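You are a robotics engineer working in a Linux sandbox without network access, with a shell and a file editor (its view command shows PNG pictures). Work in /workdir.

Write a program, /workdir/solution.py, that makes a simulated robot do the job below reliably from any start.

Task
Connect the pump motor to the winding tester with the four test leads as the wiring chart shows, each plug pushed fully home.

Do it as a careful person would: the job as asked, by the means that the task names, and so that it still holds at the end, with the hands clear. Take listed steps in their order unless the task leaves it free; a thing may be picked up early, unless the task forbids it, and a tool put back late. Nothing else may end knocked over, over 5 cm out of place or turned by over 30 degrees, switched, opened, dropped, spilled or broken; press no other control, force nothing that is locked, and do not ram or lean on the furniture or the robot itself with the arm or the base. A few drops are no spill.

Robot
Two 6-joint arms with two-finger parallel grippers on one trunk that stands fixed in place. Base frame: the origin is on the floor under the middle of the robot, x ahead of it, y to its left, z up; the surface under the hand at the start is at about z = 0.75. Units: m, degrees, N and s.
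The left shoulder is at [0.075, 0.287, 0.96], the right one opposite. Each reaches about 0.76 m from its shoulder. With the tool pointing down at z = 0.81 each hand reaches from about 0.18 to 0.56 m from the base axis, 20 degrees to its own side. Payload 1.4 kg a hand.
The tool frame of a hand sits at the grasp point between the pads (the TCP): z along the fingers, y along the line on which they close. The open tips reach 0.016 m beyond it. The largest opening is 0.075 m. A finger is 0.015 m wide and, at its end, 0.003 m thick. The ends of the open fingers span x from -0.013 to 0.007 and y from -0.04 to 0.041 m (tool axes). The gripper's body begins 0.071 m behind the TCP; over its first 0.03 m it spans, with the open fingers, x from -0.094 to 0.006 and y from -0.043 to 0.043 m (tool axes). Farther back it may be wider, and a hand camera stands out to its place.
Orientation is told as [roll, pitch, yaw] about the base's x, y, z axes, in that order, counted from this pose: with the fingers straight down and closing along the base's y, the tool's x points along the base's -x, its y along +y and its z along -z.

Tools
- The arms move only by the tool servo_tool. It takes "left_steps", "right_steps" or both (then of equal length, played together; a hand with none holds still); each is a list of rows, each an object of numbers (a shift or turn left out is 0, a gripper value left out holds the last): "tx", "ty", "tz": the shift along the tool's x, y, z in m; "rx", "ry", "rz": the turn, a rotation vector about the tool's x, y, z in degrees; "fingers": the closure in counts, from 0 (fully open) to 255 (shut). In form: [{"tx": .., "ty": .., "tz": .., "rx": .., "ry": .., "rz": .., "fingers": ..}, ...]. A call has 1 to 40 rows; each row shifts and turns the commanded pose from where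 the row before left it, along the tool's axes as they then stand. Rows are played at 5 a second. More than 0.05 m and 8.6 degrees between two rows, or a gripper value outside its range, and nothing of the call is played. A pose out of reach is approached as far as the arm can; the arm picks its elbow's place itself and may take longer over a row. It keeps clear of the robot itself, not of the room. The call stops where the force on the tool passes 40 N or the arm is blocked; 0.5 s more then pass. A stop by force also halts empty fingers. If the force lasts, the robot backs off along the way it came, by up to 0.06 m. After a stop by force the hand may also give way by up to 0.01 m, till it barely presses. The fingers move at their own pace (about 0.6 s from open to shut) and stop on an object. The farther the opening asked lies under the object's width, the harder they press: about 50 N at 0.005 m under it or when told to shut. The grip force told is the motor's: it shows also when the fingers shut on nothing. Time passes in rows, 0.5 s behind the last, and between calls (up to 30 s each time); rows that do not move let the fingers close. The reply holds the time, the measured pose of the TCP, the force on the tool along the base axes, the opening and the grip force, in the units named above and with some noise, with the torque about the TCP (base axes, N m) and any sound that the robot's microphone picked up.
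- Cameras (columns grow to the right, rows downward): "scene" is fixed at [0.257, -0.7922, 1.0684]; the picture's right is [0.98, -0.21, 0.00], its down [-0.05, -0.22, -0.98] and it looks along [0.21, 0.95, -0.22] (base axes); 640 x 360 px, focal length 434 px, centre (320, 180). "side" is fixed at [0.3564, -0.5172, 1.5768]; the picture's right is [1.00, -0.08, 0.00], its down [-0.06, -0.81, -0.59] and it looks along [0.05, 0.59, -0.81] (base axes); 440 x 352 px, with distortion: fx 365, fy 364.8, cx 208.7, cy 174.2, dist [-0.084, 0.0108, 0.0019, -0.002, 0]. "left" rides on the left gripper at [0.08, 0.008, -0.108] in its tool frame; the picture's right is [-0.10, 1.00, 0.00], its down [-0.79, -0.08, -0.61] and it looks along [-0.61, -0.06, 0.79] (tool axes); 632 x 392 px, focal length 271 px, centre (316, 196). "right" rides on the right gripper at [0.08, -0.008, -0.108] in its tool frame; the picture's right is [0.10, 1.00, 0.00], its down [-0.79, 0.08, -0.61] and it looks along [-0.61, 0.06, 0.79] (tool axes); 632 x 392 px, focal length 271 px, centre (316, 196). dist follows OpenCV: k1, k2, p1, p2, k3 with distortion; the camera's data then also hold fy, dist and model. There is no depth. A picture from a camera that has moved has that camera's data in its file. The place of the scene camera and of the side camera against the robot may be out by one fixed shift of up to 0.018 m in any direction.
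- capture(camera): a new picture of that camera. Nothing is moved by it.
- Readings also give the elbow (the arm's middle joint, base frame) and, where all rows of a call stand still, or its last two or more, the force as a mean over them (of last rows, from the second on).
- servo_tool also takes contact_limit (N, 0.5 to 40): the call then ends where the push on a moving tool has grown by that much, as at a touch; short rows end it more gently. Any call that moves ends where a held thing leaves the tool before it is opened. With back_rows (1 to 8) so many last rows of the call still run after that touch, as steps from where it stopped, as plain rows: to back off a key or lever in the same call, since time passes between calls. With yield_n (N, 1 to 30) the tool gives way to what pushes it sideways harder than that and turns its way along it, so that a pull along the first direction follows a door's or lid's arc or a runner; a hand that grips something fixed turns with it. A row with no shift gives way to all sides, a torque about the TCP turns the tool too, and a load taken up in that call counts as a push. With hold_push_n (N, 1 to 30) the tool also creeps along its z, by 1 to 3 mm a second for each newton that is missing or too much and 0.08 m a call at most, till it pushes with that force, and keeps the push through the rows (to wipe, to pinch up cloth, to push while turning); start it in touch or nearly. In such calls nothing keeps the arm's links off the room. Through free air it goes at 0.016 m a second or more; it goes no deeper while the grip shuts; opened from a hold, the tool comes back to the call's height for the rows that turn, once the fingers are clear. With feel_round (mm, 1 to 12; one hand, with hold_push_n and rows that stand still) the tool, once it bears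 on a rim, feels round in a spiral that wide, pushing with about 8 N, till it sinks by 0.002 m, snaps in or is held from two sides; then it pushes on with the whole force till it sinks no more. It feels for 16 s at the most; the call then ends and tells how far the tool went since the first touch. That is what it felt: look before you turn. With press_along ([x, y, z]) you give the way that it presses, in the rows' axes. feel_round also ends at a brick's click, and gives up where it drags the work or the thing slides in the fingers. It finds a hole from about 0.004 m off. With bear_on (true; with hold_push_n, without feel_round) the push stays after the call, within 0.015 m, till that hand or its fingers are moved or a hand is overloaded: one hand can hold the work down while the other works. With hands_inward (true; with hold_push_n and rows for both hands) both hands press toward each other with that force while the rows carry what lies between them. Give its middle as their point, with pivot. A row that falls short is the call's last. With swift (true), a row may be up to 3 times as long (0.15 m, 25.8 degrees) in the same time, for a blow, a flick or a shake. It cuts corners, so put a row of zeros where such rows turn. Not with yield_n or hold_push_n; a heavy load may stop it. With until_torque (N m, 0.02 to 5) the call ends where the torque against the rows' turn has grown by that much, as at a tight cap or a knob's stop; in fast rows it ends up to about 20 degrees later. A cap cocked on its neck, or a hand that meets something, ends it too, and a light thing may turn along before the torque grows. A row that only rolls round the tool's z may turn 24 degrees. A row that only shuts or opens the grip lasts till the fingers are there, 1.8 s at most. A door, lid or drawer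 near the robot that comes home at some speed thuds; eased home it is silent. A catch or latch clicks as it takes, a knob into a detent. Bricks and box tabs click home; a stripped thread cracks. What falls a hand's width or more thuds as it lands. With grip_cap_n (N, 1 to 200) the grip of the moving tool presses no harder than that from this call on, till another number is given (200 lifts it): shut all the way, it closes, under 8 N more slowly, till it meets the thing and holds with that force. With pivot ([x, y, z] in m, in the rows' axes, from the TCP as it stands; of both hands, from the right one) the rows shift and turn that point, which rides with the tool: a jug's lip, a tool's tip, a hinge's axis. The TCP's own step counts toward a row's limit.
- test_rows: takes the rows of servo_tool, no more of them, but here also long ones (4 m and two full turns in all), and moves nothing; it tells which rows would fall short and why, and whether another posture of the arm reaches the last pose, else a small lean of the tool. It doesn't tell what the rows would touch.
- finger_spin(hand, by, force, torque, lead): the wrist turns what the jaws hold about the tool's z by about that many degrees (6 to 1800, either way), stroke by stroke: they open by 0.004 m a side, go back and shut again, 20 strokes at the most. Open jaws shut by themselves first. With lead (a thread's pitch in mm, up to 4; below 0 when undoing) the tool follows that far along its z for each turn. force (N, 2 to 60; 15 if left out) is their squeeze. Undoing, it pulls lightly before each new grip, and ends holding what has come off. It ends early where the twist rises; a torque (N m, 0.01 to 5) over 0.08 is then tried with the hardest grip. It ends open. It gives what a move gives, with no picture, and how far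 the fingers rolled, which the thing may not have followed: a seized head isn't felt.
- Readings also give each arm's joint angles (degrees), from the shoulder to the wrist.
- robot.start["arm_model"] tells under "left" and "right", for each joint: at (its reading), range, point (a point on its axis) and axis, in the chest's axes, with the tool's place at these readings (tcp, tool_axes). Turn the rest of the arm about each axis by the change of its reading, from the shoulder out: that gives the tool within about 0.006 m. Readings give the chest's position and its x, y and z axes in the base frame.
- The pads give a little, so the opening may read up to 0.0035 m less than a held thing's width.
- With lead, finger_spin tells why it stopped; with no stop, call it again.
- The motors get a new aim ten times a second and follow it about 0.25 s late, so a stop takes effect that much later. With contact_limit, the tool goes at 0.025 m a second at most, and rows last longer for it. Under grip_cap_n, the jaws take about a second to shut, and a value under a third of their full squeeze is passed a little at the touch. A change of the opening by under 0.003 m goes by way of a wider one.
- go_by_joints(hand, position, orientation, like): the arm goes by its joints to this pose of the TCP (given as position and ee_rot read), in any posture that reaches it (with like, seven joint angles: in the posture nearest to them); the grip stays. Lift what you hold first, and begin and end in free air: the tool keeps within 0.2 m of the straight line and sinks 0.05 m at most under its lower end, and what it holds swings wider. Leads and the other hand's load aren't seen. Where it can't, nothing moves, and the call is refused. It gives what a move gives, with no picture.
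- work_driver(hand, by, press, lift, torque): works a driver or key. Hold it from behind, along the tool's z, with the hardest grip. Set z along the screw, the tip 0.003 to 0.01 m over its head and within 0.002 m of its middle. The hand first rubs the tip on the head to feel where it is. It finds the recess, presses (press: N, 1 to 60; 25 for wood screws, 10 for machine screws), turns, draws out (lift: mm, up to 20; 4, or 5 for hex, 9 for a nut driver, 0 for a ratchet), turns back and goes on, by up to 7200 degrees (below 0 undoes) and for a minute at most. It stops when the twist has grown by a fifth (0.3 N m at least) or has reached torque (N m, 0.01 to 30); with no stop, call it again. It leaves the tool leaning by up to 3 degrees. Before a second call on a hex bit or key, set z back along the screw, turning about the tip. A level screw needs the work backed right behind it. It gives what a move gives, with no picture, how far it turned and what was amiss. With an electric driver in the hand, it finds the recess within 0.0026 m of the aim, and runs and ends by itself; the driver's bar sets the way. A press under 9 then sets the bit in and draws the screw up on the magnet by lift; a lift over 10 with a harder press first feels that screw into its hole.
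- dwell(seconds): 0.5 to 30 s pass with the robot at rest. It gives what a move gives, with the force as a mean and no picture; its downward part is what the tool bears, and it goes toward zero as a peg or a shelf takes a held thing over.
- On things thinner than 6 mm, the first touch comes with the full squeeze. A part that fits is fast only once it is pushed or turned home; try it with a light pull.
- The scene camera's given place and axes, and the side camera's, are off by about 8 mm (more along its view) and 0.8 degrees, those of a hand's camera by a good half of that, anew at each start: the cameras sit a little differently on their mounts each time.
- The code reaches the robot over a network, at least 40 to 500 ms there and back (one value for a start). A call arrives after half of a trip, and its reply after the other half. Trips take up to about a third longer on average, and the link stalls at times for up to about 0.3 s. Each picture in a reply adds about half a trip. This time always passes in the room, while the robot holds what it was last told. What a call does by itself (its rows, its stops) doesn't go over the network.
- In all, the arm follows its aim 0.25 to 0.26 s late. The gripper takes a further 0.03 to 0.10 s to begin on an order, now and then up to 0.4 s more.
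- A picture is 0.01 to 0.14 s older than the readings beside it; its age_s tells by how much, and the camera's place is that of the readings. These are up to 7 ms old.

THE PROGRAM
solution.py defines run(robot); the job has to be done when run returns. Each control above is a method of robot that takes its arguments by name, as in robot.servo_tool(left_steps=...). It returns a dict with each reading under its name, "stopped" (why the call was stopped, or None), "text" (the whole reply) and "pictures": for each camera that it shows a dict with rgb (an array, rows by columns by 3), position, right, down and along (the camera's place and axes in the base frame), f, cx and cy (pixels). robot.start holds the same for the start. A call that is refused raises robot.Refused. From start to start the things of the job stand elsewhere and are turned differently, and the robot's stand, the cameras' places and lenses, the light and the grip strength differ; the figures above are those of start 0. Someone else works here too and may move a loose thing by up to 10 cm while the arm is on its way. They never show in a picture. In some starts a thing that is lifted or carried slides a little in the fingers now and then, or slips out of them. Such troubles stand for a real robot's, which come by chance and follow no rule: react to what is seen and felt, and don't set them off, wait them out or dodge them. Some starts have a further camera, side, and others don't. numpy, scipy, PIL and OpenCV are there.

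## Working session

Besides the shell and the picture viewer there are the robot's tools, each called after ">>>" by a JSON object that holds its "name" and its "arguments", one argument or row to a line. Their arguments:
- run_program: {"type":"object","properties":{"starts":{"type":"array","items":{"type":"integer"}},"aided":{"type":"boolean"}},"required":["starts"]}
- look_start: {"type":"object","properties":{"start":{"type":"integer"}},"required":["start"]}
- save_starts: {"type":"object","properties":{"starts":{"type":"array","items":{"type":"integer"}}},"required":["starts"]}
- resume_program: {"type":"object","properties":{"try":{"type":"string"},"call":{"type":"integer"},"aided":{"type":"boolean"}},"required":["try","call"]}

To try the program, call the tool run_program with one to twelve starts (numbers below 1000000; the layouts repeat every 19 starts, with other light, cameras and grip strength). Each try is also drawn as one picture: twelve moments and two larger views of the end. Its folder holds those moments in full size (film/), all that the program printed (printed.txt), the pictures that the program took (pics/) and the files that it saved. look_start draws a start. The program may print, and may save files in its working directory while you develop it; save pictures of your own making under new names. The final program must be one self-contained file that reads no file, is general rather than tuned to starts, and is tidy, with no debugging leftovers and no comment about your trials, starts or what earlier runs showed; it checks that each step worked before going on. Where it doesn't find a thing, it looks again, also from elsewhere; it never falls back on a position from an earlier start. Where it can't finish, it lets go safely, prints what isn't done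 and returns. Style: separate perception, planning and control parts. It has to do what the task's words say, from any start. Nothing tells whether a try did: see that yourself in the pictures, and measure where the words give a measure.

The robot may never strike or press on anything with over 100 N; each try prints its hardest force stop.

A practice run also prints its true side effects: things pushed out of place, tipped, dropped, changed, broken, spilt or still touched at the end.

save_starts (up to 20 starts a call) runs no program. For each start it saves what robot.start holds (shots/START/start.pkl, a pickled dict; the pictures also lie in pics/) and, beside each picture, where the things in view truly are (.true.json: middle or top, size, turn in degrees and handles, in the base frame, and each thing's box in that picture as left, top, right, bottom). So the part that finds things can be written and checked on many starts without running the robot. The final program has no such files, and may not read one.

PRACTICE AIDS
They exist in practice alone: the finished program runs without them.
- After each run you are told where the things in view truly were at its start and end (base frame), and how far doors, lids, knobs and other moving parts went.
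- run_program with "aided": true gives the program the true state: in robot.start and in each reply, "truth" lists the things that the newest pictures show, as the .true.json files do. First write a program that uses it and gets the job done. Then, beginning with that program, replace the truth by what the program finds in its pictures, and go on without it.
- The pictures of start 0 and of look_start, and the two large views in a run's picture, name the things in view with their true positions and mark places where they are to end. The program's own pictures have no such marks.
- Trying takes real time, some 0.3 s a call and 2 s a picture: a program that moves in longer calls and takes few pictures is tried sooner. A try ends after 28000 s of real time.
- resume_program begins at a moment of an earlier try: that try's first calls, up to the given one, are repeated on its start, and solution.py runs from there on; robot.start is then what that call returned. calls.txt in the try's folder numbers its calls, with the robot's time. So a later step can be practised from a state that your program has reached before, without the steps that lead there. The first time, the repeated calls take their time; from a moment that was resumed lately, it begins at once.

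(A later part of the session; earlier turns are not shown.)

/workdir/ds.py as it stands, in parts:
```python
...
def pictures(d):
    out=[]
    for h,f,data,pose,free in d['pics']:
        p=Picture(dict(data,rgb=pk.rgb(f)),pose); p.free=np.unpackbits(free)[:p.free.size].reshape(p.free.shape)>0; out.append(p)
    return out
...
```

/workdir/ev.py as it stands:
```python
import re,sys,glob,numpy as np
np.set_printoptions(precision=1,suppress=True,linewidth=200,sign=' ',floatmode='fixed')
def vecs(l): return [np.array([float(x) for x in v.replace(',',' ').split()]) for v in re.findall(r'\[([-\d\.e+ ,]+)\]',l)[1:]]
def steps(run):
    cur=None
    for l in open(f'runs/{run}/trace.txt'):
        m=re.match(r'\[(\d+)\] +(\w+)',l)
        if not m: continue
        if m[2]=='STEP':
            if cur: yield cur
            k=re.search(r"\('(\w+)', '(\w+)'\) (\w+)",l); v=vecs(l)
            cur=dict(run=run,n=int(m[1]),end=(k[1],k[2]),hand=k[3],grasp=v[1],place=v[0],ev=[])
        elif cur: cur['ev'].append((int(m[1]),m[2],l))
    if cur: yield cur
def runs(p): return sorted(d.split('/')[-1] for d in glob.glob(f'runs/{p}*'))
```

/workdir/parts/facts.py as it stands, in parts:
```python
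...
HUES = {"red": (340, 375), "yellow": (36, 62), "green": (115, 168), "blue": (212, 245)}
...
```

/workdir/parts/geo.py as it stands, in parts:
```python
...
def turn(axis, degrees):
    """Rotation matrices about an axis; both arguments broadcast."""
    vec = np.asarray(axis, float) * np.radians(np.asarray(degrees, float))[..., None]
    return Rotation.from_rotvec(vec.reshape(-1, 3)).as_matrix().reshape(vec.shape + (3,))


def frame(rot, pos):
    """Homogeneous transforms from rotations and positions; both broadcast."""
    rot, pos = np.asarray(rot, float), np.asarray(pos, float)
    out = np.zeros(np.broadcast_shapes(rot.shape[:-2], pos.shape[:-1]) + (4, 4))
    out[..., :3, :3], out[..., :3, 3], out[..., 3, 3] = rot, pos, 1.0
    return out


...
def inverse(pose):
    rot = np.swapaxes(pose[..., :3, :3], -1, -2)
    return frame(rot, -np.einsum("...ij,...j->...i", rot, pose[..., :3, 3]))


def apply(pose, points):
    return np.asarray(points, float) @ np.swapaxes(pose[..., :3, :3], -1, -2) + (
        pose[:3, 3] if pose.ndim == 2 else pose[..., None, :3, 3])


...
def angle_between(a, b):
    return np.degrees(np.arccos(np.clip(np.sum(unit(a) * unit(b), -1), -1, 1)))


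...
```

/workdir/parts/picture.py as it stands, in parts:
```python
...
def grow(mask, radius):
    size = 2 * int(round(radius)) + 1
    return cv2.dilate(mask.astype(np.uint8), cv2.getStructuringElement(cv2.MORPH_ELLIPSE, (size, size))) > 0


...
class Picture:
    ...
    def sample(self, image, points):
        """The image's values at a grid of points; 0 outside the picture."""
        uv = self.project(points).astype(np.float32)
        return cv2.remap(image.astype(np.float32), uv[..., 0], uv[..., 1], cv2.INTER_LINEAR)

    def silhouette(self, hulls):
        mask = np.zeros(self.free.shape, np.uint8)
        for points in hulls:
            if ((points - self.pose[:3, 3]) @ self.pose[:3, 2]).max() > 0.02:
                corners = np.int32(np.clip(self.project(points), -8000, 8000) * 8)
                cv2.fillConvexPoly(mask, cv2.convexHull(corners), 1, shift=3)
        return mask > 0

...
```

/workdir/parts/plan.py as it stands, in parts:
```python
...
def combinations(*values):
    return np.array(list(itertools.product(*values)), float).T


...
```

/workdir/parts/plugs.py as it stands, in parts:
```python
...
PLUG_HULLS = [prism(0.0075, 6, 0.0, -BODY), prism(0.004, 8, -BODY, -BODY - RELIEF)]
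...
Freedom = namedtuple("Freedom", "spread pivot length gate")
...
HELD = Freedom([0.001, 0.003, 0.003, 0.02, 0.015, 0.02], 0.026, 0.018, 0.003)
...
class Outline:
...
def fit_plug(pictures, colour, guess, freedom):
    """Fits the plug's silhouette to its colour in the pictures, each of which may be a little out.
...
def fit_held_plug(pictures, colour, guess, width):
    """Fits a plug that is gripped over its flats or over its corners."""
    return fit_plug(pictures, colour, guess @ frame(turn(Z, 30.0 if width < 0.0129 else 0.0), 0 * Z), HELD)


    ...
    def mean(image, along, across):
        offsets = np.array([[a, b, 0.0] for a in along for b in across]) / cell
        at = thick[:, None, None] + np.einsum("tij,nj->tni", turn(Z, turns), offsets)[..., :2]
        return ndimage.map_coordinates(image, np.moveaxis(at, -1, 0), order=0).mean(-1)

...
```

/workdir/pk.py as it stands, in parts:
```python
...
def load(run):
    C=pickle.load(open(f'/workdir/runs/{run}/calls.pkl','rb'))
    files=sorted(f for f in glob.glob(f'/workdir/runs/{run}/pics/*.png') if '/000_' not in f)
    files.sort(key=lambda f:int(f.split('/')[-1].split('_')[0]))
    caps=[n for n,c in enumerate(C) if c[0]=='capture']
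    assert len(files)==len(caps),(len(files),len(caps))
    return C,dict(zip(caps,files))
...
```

View /workdir/viz/a.png

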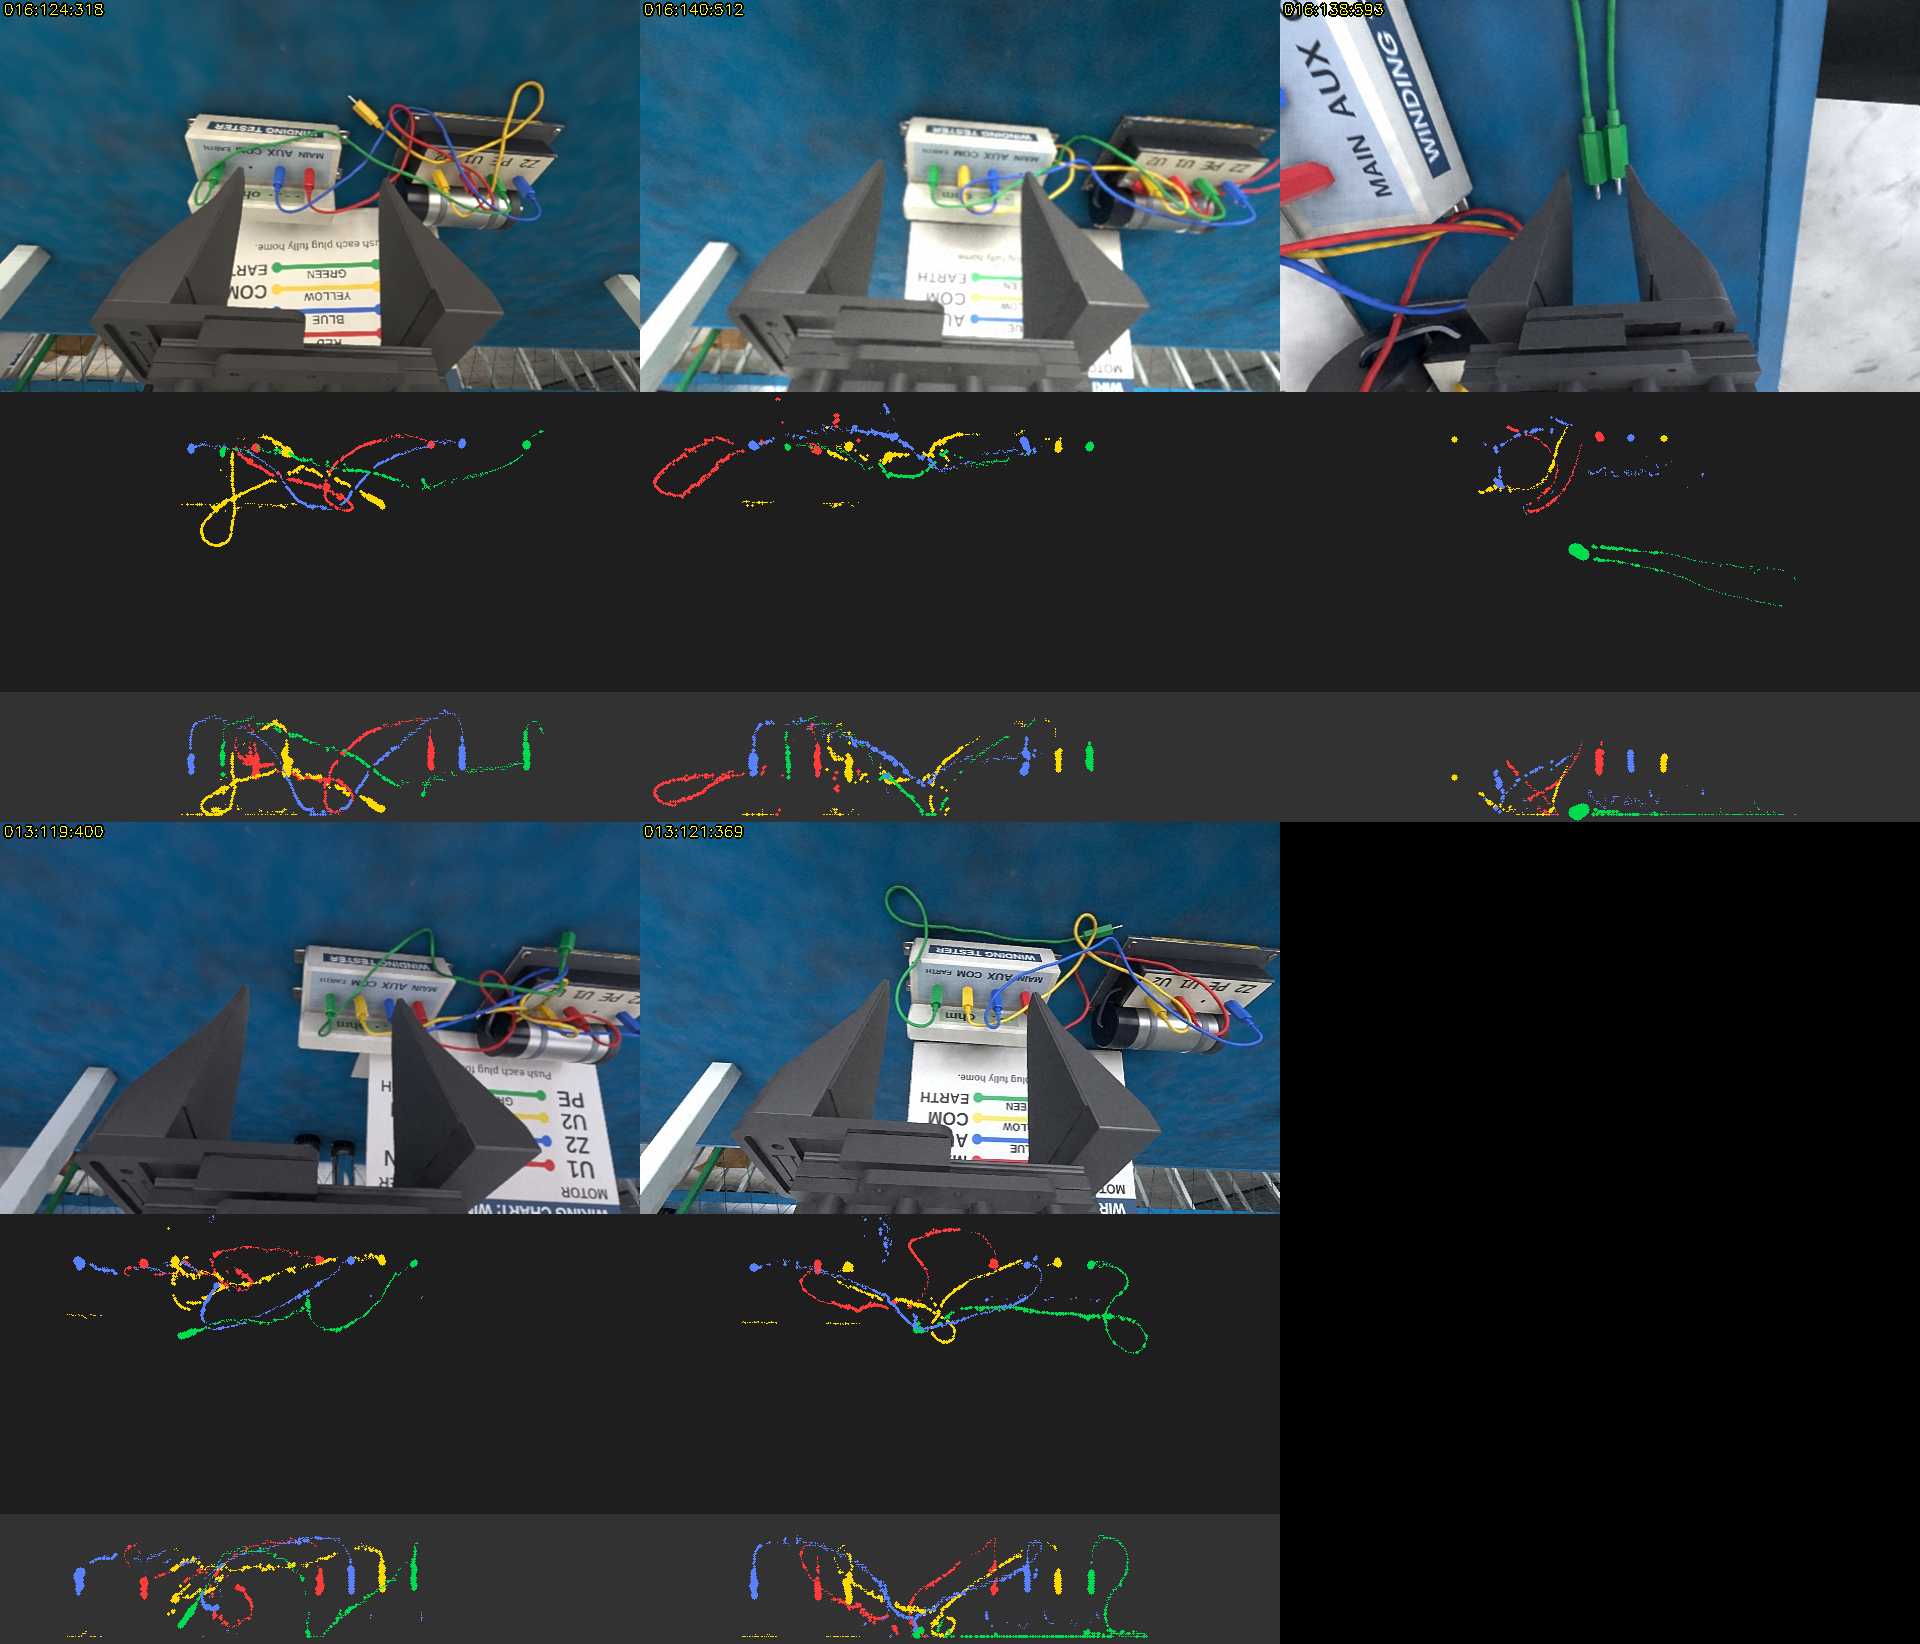

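```bash
cd /workdir && cat mkds.py ds.py t41.py; nproc; free -g | head -2
```

```text
"""dataset of the pairs of pictures of held plugs"""
from fake import *
import ev, solution as S
S.trace=lambda *a:None
def one(run):
    R=Replay(run); J=R.J; out=[]
    for s in ev.steps(run):
        hand,end=s['hand'],s['end']; J.drift={}; k=0
        hold=grasp_pose(lying_plug([0,0,LYING],0.0),*s['grasp'])[1]
        E=s['ev']
        for i,e in enumerate(E):
            if e[1]=='reseat': break
            if e[1]!='locate' or 'tip' not in e[2]: continue
            n=e[0]; pics=[]
            for m in (n-1,n):
                R.shot(m); h=R.C[m][1]['camera']; p=J.anchored_look(h,end[1])
                pics.append((h,R.F[m],{a:R.C[m][2]['pictures'][h][a] for a in('f','cx','cy')},p.pose,np.packbits(p.free)))
            prev=[x[1] for x in E[:i] if x[1] in('dipped','eased','pushed','locate','touch')][-1]
            kind={'touch':'high','dipped':'dip','eased':'end','pushed':'end','locate':'low'}[prev]
            T=[t for m in (n,n-1) for t in R.C[m][2].get('truth',[]) if t['name']==end[0]+' test plug' and t['centre'][2]>0.80]
            true=R.true[end[1]]+[0,SOCKET_Y[SOCKETS[end[1]].index(WIRING[end[0]][end[1]])],0]
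            t=min(T,key=lambda t:np.linalg.norm(np.array(t['centre'])-true-[0,0,0.03])) if T else None
            out.append(dict(run=run,n=n,step=s['n'],hand=hand,end=end,kind=kind,pics=pics,tool=J.true_tool(hand),raw=J.arms.tool(hand),hold=hold,width=float(e[2].split()[2]),socket=J.room.socket(*end),
                            centre=t and np.array(t['centre'])-true,tilt=t and t['tilt']))
    return out
if __name__=='__main__':
    from multiprocessing import Pool
    D=sum(Pool(2).map(one,ev.runs(sys.argv[1])),[]); pickle.dump(D,open(f'ds{sys.argv[1]}.pkl','wb')); print(len(D))
from fake import *
import solution as S
def pictures(d):
    out=[]
    for h,f,data,pose,free in d['pics']:
        p=Picture(dict(data,rgb=pk.rgb(f)),pose); p.free=np.unpackbits(free)[:p.free.size].reshape(p.free.shape)>0; out.append(p)
    return out
def upright_crop(p,plug,w=0.011,top=-0.016,bot=0.021,cell=0.0002):
    view=unit(plug[:3,3]-p.pose[:3,3]); side=unit(np.cross(plug[:3,2],view))
    a,b=np.meshgrid(np.arange(top,bot,cell),np.arange(-w,w,cell),indexing='ij')
    return p.sample(p.rgb,plug[:3,3]+a[...,None]*plug[:3,2]+b[...,None]*side)
from ds import *
from multiprocessing import Pool
def one(d):
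    P=pictures(d); plug,ag=fit_held_plug(P,d['end'][0],d['tool']@d['hold'],d['width']); rel=inverse(d['tool']@d['hold'])@plug
    err=np.full(3,np.nan) if d['centre'] is None else 1000*(apply(plug,-0.009*Z)-d['socket']+[0,0,{'motor':.001,'tester':.003}[d['end'][1]]]-d['centre'])
    return 1000*(apply(plug,0.015*Z)-d['socket']),1000*rel[:3,3],ag.ravel(),np.degrees(plug[:2,2]),err
if __name__=='__main__':
    D=pickle.load(open('ds012.pkl','rb'))
    R=Pool(2).map(one,D); pickle.dump(R,open('t38.pkl','wb'))
    np.set_printoptions(precision=2,suppress=True,linewidth=200)
    a=np.array([np.r_[r[4],r[1]] for d,r in zip(D,R) if d['kind'] in('high','low') and d['centre'] is not None]); m=np.median(a,0); print('median',m,'\nsd    ',1.48*np.median(abs(a-m),0),'max',abs(a-m).max(0))
    for d,r in zip(D,R):
        if abs(r[4]-m[:3]).max()>2 or r[2][[1,3]].min()<0.88: print(d['run'][-3:],d['n'],d['kind'],d['tilt'],'err',r[4]-m[:3],'hold',r[1],r[2])
2
               total        used        free      shared  buff/cache   available
Mem:               3           0           3           0           0           3
```

```bash
cd /workdir && cat ev.py | head -40; (time python3 mkds.py 016; python3 mkds.py 013) 2>&1 | tail -8
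```

```text
import re,sys,glob,numpy as np
np.set_printoptions(precision=1,suppress=True,linewidth=200,sign=' ',floatmode='fixed')
def vecs(l): return [np.array([float(x) for x in v.replace(',',' ').split()]) for v in re.findall(r'\[([-\d\.e+ ,]+)\]',l)[1:]]
def steps(run):
    cur=None
    for l in open(f'runs/{run}/trace.txt'):
        m=re.match(r'\[(\d+)\] +(\w+)',l)
        if not m: continue
        if m[2]=='STEP':
            if cur: yield cur
            k=re.search(r"\('(\w+)', '(\w+)'\) (\w+)",l); v=vecs(l)
            cur=dict(run=run,n=int(m[1]),end=(k[1],k[2]),hand=k[3],grasp=v[1],place=v[0],ev=[])
        elif cur: cur['ev'].append((int(m[1]),m[2],l))
    if cur: yield cur
def runs(p): return sorted(d.split('/')[-1] for d in glob.glob(f'runs/{p}*'))
480

real	3m19.541s
user	6m15.328s
sys	0m3.348s
472
```

```bash
cd /workdir && cat > t61.py <<'E'
from ds import *
from multiprocessing import Pool
def one(d):
    P=pictures(d); out=[]
    g=d['tool']@d['hold']@frame(turn(Z,30.0 if d['width']<0.0129 else 0.0),0*Z)
    g0=d['tool']@d['hold']
    piv=frame(np.eye(3),-0.022*Z); roll=frame(turn(Z,30.0 if d['width']<0.0129 else 0.0),0*Z)
    def rec(plug,ag): 
        rel=inverse(g0)@plug; return np.r_[np.degrees(np.arctan2(-rel[1,2],rel[2,2])),angle_between(plug[:3,2],-Z),1000*rel[1:3,3],ag[:,1]]
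    out.append(rec(*fit_plug(P,d['end'][0],g,HELD)))
    for sw in (-16,0,16):
        out.append(rec(*fit_plug(P,d['end'][0],g0@piv@frame(turn(X,sw),0*Z)@inverse(piv)@roll,Freedom([0.001,0.003,0.003,0.2,0.015,0.02] if d['width']>=0.0129 else [0.001,0.003,0.003,0.2,0.11,0.02],0.022,0.022,0.003))))
    return np.array(out)
if __name__=='__main__':
    D=[d for f in ('ds013.pkl','ds016.pkl') for d in pickle.load(open(f,'rb')) if d['kind']=='high' and d['tilt'] is not None]
    R=Pool(2).map(one,D); pickle.dump((D,R),open('t61.pkl','wb'))
    np.set_printoptions(precision=1,suppress=True,linewidth=200,sign=' ')
    good=[]
    for d,r in zip(D,R):
        b=1+np.argmax(r[1:,4:].sum(1))
        if d['tilt']>4 or abs(r[b,0])>7: print(d['run'][1:3],d['run'][-3:],d['n'],'true',d['tilt'],'w',d['width'],'fixed y,z',r[0,2:4],(100*r[0,4:]).astype(int),'| swing',r[1:,0],'tilt',r[b,1].round(),r[b,2:4],(100*r[b,4:]).astype(int))
        else: good.append([r[b,0],r[b,1]-d['tilt'],r[b,4:].sum()-r[0,4:].sum()])
    print(len(good),np.mean(good,0),np.std(good,0),np.max(np.array(good)[:,2])*100)
E
time python3 t61.py
```

```text
13 113 107 true 1 w 0.0136 fixed y,z [ 0.7  2.3] [ 99  99] | swing [-13.   -0.2  -1.7] tilt 13.0 [ 2.3  2.3] [  99  100]
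13 114 179 true 3 w 0.0123 fixed y,z [-1.9  0.7] [ 98  90] | swing [ 4.   6.6  7.7] tilt 9.0 [-3.1  0.2] [ 98  94]
13 114 313 true 2 w 0.0137 fixed y,z [-2.2  1.1] [ 99  10] | swing [-16.    5.5   9.2] tilt 15.0 [ 3.5  0.4] [ 99  41]
13 115 250 true 2 w 0.0138 fixed y,z [ 0.5 -0.2] [ 98  95] | swing [-10.4   4.6   7.4] tilt 8.0 [-0.  -0.7] [ 97  96]
13 116 235 true 1 w 0.014 fixed y,z [ 1.1 -0.6] [ 98  92] | swing [-10.1  -2.2  -1.2] tilt 10.0 [ 2.5 -0.3] [ 99  91]
13 117 50 true 5 w 0.012 fixed y,z [-1.9  2. ] [ 98  94] | swing [ 1.1  4.8  6.7] tilt 6.0 [-2.7  1.7] [ 98  94]
13 117 86 true 5 w 0.0137 fixed y,z [ 2.2  1.9] [ 99  97] | swing [-6.9 -6.7 -6. ] tilt 6.0 [ 3.1  2.2] [ 99  99]
13 117 357 true 2 w 0.0137 fixed y,z [ 1.3  0.2] [ 99  93] | swing [-8.3  0.8  2.4] tilt 7.0 [ 2.9  0.2] [ 99  96]
13 118 36 true 3 w 0.0138 fixed y,z [ 1.2 -1.3] [ 96  99] | swing [-8.4  1.7  5.7] tilt 7.0 [ 2.3 -1.2] [ 97  99]
13 118 212 true 2 w 0.0138 fixed y,z [ 1.3 -1. ] [ 97  98] | swing [-9.8  1.   1.8] tilt 9.0 [ 3.3 -1. ] [ 98  98]
13 118 281 true 6 w 0.012 fixed y,z [ 1.   1.9] [ 97  85] | swing [-1.2  0.3  2.6] tilt 0.0 [ 1.9  1.8] [ 97  91]
13 119 120 true 5 w 0.0137 fixed y,z [ 3.2  1.3] [  99  100] | swing [-5.7 -4.7 -4. ] tilt 4.0 [ 3.7  1.6] [  99  100]
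13 119 309 true 45 w 0.0115 fixed y,z [ 0.9 -1.6] [ 80 -33] | swing [-1.6 29.2 32.6] tilt 29.0 [-13.9  -3.3] [ 86   4]
13 120 83 true 3 w 0.0137 fixed y,z [-1. -2.] [ 95  99] | swing [-5.6  3.4  7.5] tilt 8.0 [-1.9 -2.5] [  95  100]
13 120 120 true 10 w 0.0122 fixed y,z [-1.6 -1.4] [ 66  43] | swing [-20.6  -9.6  26.7] tilt 20.0 [ 3.  -3.9] [ 71  62]
13 120 169 true 15 w 0.0122 fixed y,z [ 3.5  1.1] [ 98  90] | swing [-13.4 -12.6 -12.6] tilt 12.0 [ 5.5  1.1] [ 98  90]
13 120 285 true 7 w 0.0138 fixed y,z [ 0.5  1.6] [ 100   93] | swing [-16.1   8.8   6.7] tilt 8.0 [-0.4  1.2] [ 100   98]
13 120 502 true 6 w 0.0126 fixed y,z [-4.   3.7] [ 87  52] | swing [-1.4  3.2  7. ] tilt 4.0 [-3.5  4. ] [ 87  52]
13 120 640 true 10 w 0.012 fixed y,z [ 2.4  0.7] [ 97  94] | swing [-11.1  -7.5  -4.2] tilt 11.0 [ 5.1  0.5] [ 97  97]
13 122 36 true 3 w 0.0137 fixed y,z [-2.7 -3.7] [ 97  93] | swing [  8.9  10.5  14.1] tilt 11.0 [-3.6 -4.5] [ 97  97]
13 122 239 true 1 w 0.0141 fixed y,z [ 0.2 -0.8] [  97  100] | swing [-9.2  3.1  5.4] tilt 9.0 [ 1.8 -0.8] [ 98  99]
13 122 274 true 2 w 0.0137 fixed y,z [ 1.7  0.2] [ 99  84] | swing [-8.2 -5.5  0.3] tilt 7.0 [ 2.9  0.3] [ 99  86]
13 122 309 true 2 w 0.0137 fixed y,z [ 1.8 -0.9] [ 96  99] | swing [-12.4   0.1   6. ] tilt 12.0 [ 3.3 -1.1] [  97  100]
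13 122 391 true 5 w 0.0118 fixed y,z [-0.6  0.1] [ 93  78] | swing [-3.4 -2.1 -0.9] tilt 1.0 [-1.1  0.1] [ 94  80]
16 124 71 true 2 w 0.0138 fixed y,z [ 0.6  1.2] [ 100  100] | swing [-10.5   3.1   5.3] tilt 10.0 [ 1.5  1.2] [ 100   99]
16 124 106 true 2 w 0.0138 fixed y,z [ 2.8  1.3] [ 100   99] | swing [-6.9 -4.8 -8.9] tilt 8.0 [ 3.8  1.4] [ 100   99]
16 128 88 true 15 w 0.0134 fixed y,z [-0.6 -1.3] [ 99  67] | swing [-13.9  16.7  17.3] tilt 18.0 [-2.2 -2.5] [ 99  99]
16 128 208 true 14 w 0.0132 fixed y,z [ 7.2  0.2] [ 99  96] | swing [-12.8 -13.  -15.5] tilt 12.0 [ 8.9  0.5] [ 98  97]
16 128 232 true 6 w 0.0132 fixed y,z [ 3.9  3.6] [ 98  93] | swing [-7.5 -4.5 -7.7] tilt 7.0 [ 5.2  4.1] [ 98  97]
16 128 270 true 4 w 0.0121 fixed y,z [-3.9 -3.7] [ 98  92] | swing [-21.2   7.9   9.9] tilt 9.0 [-4.6 -4.1] [ 99  87]
16 128 468 true 2 w 0.0136 fixed y,z [-0.3 -0.7] [ 96  93] | swing [-8.9  3.8  7.2] tilt 8.0 [-1.6 -1.3] [ 96  96]
16 128 554 true 2 w 0.0132 fixed y,z [ 0.7 -2.2] [ 98  85] | swing [  3.9   6.1  11.2] tilt 12.0 [-1.4 -3.2] [ 98  95]
16 129 107 true 2 w 0.014 fixed y,z [ 2.4  0.6] [ 99  98] | swing [-10.4  -0.5  -0.6] tilt 9.0 [ 4.   0.7] [ 99  99]
16 129 226 true 46 w 0.0117 fixed y,z [ 2.  -2.7] [ 89   2] | swing [-43.5 -42.4 -21.3] tilt 43.0 [15.  -5.3] [ 91  95]
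16 129 250 true 5 w 0.012 fixed y,z [ 2.   3.4] [ 96  98] | swing [ 1.6  2.5  3.6] tilt 4.0 [ 1.4  3.3] [ 96  98]
16 129 331 true 3 w 0.0138 fixed y,z [ 1.3  0. ] [ 99  93] | swing [-14.2   5.    7.5] tilt 8.0 [ 0.4 -0.5] [ 99  95]
16 130 69 true 3 w 0.0138 fixed y,z [ 1.2  1.1] [ 99  98] | swing [-11.5 -10.5 -12.4] tilt 11.0 [ 2.9  1.1] [ 99  94]
16 130 254 true 3 w 0.0138 fixed y,z [-1.4  0.9] [ 99  86] | swing [-19.5   6.1   8.3] tilt 19.0 [ 1.5  0.2] [ 100   86]
16 130 382 true 8 w 0.012 fixed y,z [ 4.2  2.2] [ 97  84] | swing [ -9.6 -10.2  -8.6] tilt 9.0 [ 6.2  2.5] [ 97  89]
16 131 147 true 6 w 0.0137 fixed y,z [ 1.1  1.6] [ 99  95] | swing [-17.7   4.6   6.3] tilt 17.0 [ 3.   1.2] [ 100   97]
16 131 246 true 4 w 0.014 fixed y,z [ 1.9 -4. ] [ 91  72] | swing [-13.9 -10.3   1.9] tilt 13.0 [ 3.7 -4.5] [ 92  85]
16 138 376 true 9 w 0.0122 fixed y,z [ 4.7  3.2] [ 97  98] | swing [-8.8 -8.7 -8.7] tilt 8.0 [ 5.9  3.5] [ 98  99]
16 139 357 true 7 w 0.0138 fixed y,z [ 7.2  6.4] [ 71  81] | swing [ -9.9 -10.6  16.2] tilt 11.0 [ 8.3  6.7] [ 69  80]
16 140 52 true 7 w 0.0129 fixed y,z [-3.4  0.2] [ 98  96] | swing [ 3.7  5.   6.6] tilt 6.0 [-4.1 -0. ] [ 98  97]
16 140 206 true 2 w 0.0139 fixed y,z [ 0.4 -0.8] [ 97  97] | swing [-10.1   4.9   8.3] tilt 9.0 [-0.9 -1.3] [ 98  99]
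16 140 492 true 1 w 0.0133 fixed y,z [ 1.3  3. ] [ 97  92] | swing [-9.  -5.8 -2.8] tilt 8.0 [ 3.   3.1] [ 97  94]
16 141 87 true 1 w 0.0136 fixed y,z [ 3.1  0.7] [ 99  98] | swing [-10.4  -3.4  -1.4] tilt 9.0 [ 4.2  0.8] [ 99  99]
16 141 224 true 2 w 0.0136 fixed y,z [-0.6  0. ] [ 99  95] | swing [-8.7  5.9  9.8] tilt 11.0 [-1.8 -0.6] [ 99  97]
16 141 256 true 5 w 0.0141 fixed y,z [-1.9  0. ] [ 99  95] | swing [ 1.8  3.3  4. ] tilt 6.0 [-2.2 -0.2] [ 99  99]
16 141 344 true 24 w 0.0121 fixed y,z [ 4.1 -0. ] [ 97  85] | swing [  2.2  15.7  16.2] tilt 17.0 [ 1.1 -1. ] [ 98  95]
16 141 465 true 2 w 0.0136 fixed y,z [ 1.3  1.5] [ 98  88] | swing [-10.2  -5.3  -1.8] tilt 9.0 [ 3.1  1.5] [ 98  90]
16 141 501 true 13 w 0.0121 fixed y,z [ 2.9  2.5] [ 98  32] | swing [-18.4 -18.3   3.3] tilt 16.0 [ 11.6   1.3] [ 97  98]
16 142 158 true 1 w 0.014 fixed y,z [ 3.4  3.9] [ 97  86] | swing [-3.9 -7.5 -7. ] tilt 7.0 [ 4.4  4.4] [ 97  90]
151 [ 1.4  1.4  0. ] [ 3.1  2.1  0. ] 12.08896910425783
real	0m29.394s
user	0m54.924s
sys	0m0.497s
```

```bash
cd /workdir && cat > t62.py <<'E'
from ds import *
from multiprocessing import Pool
def crossing(P,plug,socket):
    x,y,z=combinations(np.arange(-12,12.5),np.arange(-12,12.5),np.arange(1.5,18))*0.001
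    keep=np.hypot(x,y)<0.012; pts=(np.c_[x,y,z][keep]+socket)[None]
    out={}
    hid=[p.sample(~p.free|grow(p.silhouette([apply(plug,h) for h in PLUG_HULLS]),2),pts)[0]>0.5 for p in P]
    for c in HUES:
        seen=np.array([(p.sample(p.masks[c],pts)[0]>0.5)&~h for p,h in zip(P,hid)])
        both=seen.all(0); one=seen.any(0)&(seen|hid).all(0)
        r=np.hypot(x,y)[keep]
        if both.sum()+ (one&(r<0.008)).sum()>0: out[c[0]]=(int((both&(r<0.008)).sum()),int(both.sum()),int((one&(r<0.008)).sum()),(1000*(pts[0][both|one].mean(0)-socket)).round().astype(int).tolist())
    return out
def one(d):
    P=pictures(d); plug,ag=fit_held_plug(P,d['end'][0],d['tool']@d['hold'],d['width'])
    return crossing(P,plug,d['socket']),1000*(plug[2,3]-d['socket'][2])
if __name__=='__main__':
    D=[d for f in ('ds013.pkl','ds016.pkl') for d in pickle.load(open(f,'rb')) if d['kind'] in('low','dip')]
    R=Pool(2).map(one,D)
    for d,(r,h) in zip(D,R):
        if r: print(d['run'][1:3],d['run'][-3:],d['n'],d['kind'],d['end'],round(h),r)
    print(len(D))
E
time python3 t62.py
```

```text
13 115 288 low ('green', 'motor') 18 {'r': (1, 45, 6, [-7, 6, 15])}
13 117 125 low ('yellow', 'motor') 20 {'r': (13, 129, 13, [-9, -2, 7])}
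13 119 123 low ('yellow', 'motor') 21 {'y': (105, 432, 105, [-6, -4, 3])}
13 119 370 low ('yellow', 'tester') 21 {'g': (9, 72, 9, [-6, -7, 15])}
13 120 505 low ('yellow', 'motor') 26 {'b': (0, 0, 40, [3, -8, 17])}
13 121 264 low ('blue', 'motor') 18 {'r': (0, 0, 6, [8, -3, 17])}
13 122 394 low ('yellow', 'motor') 20 {'r': (0, 2, 245, [3, -5, 17])}
13 122 548 low ('yellow', 'motor') 24 {'r': (0, 3, 0, [10, -6, 18])}
13 123 264 low ('blue', 'motor') 17 {'r': (0, 0, 26, [8, -1, 17])}
16 124 218 low ('blue', 'motor') 19 {'y': (0, 0, 1, [9, -4, 17])}
16 124 299 low ('green', 'motor') 18 {'y': (0, 0, 130, [2, -8, 13])}
16 126 127 low ('yellow', 'motor') 18 {'r': (0, 50, 0, [-9, 2, 6])}
16 126 332 low ('green', 'motor') 18 {'r': (0, 0, 4, [8, -5, 17])}
16 131 432 low ('green', 'motor') 19 {'y': (426, 813, 476, [-4, -1, 8])}
16 139 360 low ('yellow', 'tester') 22 {'y': (0, 0, 208, [4, 4, 15]), 'g': (0, 8, 5, [3, 9, 16])}
16 139 384 low ('yellow', 'tester') 9 {'y': (55, 115, 213, [-6, -2, 9]), 'g': (0, 25, 143, [2, 2, 8])}
16 140 90 low ('red', 'motor') 19 {'r': (0, 0, 21, [7, 0, 14])}
16 140 138 low ('yellow', 'motor') 25 {'r': (1080, 2211, 1080, [5, -1, 8])}
16 140 259 low ('blue', 'motor') 21 {'r': (20, 90, 239, [2, 5, 12])}
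16 140 314 low ('green', 'tester') 21 {'g': (12, 17, 54, [1, -2, 17])}
16 141 468 low ('green', 'motor') 22 {'y': (466, 757, 709, [3, -1, 15])}
16 141 568 low ('yellow', 'tester') 20 {'g': (0, 55, 0, [2, -9, 7])}
201
real	0m12.293s
user	0m21.231s
sys	0m1.229s
```

```bash
cd /workdir && cat parts/harness.py; cat > t63.py <<'E'
from ev import *
rows=[]
for r in runs('013')+runs('016'):
    for s in steps(r):
        E=s['ev']
        for i,e in enumerate(E):
            if e[1]=='seat' and any(x[1]=='locate' for x in E[max(i-9,0):i]):
                l=[x for x in E[:i] if x[1]=='locate'][-1]
                if 'tip' not in l[2]: continue
                v=vecs(l[2]); p=[x[2].split()[2:4] for x in E[:i] if x[1]=='pushed'][-1]
                rows.append((r[1:3]+' '+r[-3:],e[0],s['end'][1],v[0][2],vecs(e[2])[0][2],v[2][[1,3]].min(),p,s['end'][0]))
for dev in ('motor','tester'):
    a=np.array([x[3:5] for x in rows if x[2]==dev]); m=np.median(a,0); print(dev,len(a),m,1.48*np.median(abs(a-m),0)*10)
    for x in rows:
        if x[2]==dev and (abs(x[3]-m[0])>1.1 or abs(x[4]-m[1])>1.1): print('  ',*[np.round(v,2) if isinstance(v,float) else v for v in x])
E
python3 t63.py
```

```text
def resumed(robot, run, hand=None, end=None):
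    C = pickle.load(open(f'/workdir/runs/{run}/calls.pkl', 'rb'))
    class R: start = C[0][2]
    J = Job(R)
    J.arms.robot = Spy(robot); J.arms.reading = robot.start
    line = [l for l in open(f'/workdir/runs/{run}/trace.txt') if 'survey' in l][0]
    d = eval('[' + line.split('survey ')[1].split("} [")[0].rstrip().rstrip('}').replace('} {', '},{').replace('array', 'np.array') + '}]')
    J.calibration.places, J.calibration.arms = d
    if hand:
        J.hold = Hold(hand, end, USUAL_HOLD)
    return J


def base_rows(arms, hand, shifts):
    rot = reported_pose(arms.reading, hand)[:3, :3]
    return [dict(zip(("tx", "ty", "tz"), map(float, rot.T @ np.array(s, float) / 1000))) for s in shifts]


def run(robot):
    try:
        experiment(robot)
    except Exception:
        trace("CRASH", traceback.format_exc()); print("CRASH", traceback.format_exc())
    finally:
        pickle.dump(DBG["calls"], open("calls.pkl", "wb"))
motor 97 [-13.3  -0.3] [ 5.2  2.9]
   13 115 301 motor -11.06 -0.29 0.96 ['17', 'True'] green
   13 120 658 motor -12.43 -2.39 0.95 ['28', 'True'] yellow
   13 122 69 motor -9.89 3.47 0.95 ['28', 'False'] red
   13 122 564 motor -13.24 -1.39 0.74 ['23', 'True'] yellow
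   16 124 233 motor -12.49 1.05 0.75 ['17', 'True'] blue
   16 126 261 motor -12.11 -0.08 0.99 ['17', 'True'] blue
   16 128 581 motor -14.48 -0.48 0.95 ['17', 'True'] red
   16 130 328 motor -12.03 0.59 0.95 ['17', 'True'] blue
   16 131 450 motor -9.86 3.33 0.86 ['28', 'False'] green
   16 131 471 motor -10.54 2.19 0.96 ['28', 'False'] green
   16 131 493 motor -10.18 2.39 0.87 ['28', 'False'] green
   16 131 515 motor -10.28 2.75 0.88 ['28', 'False'] green
   16 138 140 motor -15.3 -0.62 0.8 ['28', 'True'] red
   16 140 153 motor -12.16 -0.59 1.0 ['17', 'True'] yellow
   16 140 293 motor -10.39 2.51 0.84 ['28', 'True'] blue
   16 140 459 motor -10.17 -0.76 0.86 ['17', 'True'] green
tester 97 [-13.4  -1.0] [ 6.5  3.8]
   13 113 348 tester -11.95 -0.91 0.97 ['17', 'True'] green
   13 120 315 tester -9.9 3.13 0.97 ['28', 'False'] yellow
   16 125 107 tester -12.28 -0.69 0.88 ['17', 'True'] red
   16 130 292 tester -14.42 -2.48 0.97 ['17', 'True'] blue
   16 131 284 tester -13.75 -2.45 0.6 ['17', 'True'] yellow
   16 138 394 tester -12.32 -0.66 0.98 ['28', 'True'] blue
   16 139 215 tester -12.22 -0.22 0.99 ['17', 'True'] blue
   16 139 388 tester -11.23 2.0 0.88 ['28', 'False'] yellow
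   16 139 408 tester -12.82 1.65 0.79 ['23', 'True'] yellow
   16 141 618 tester -13.43 -4.42 0.9 ['28', 'False'] yellow
```

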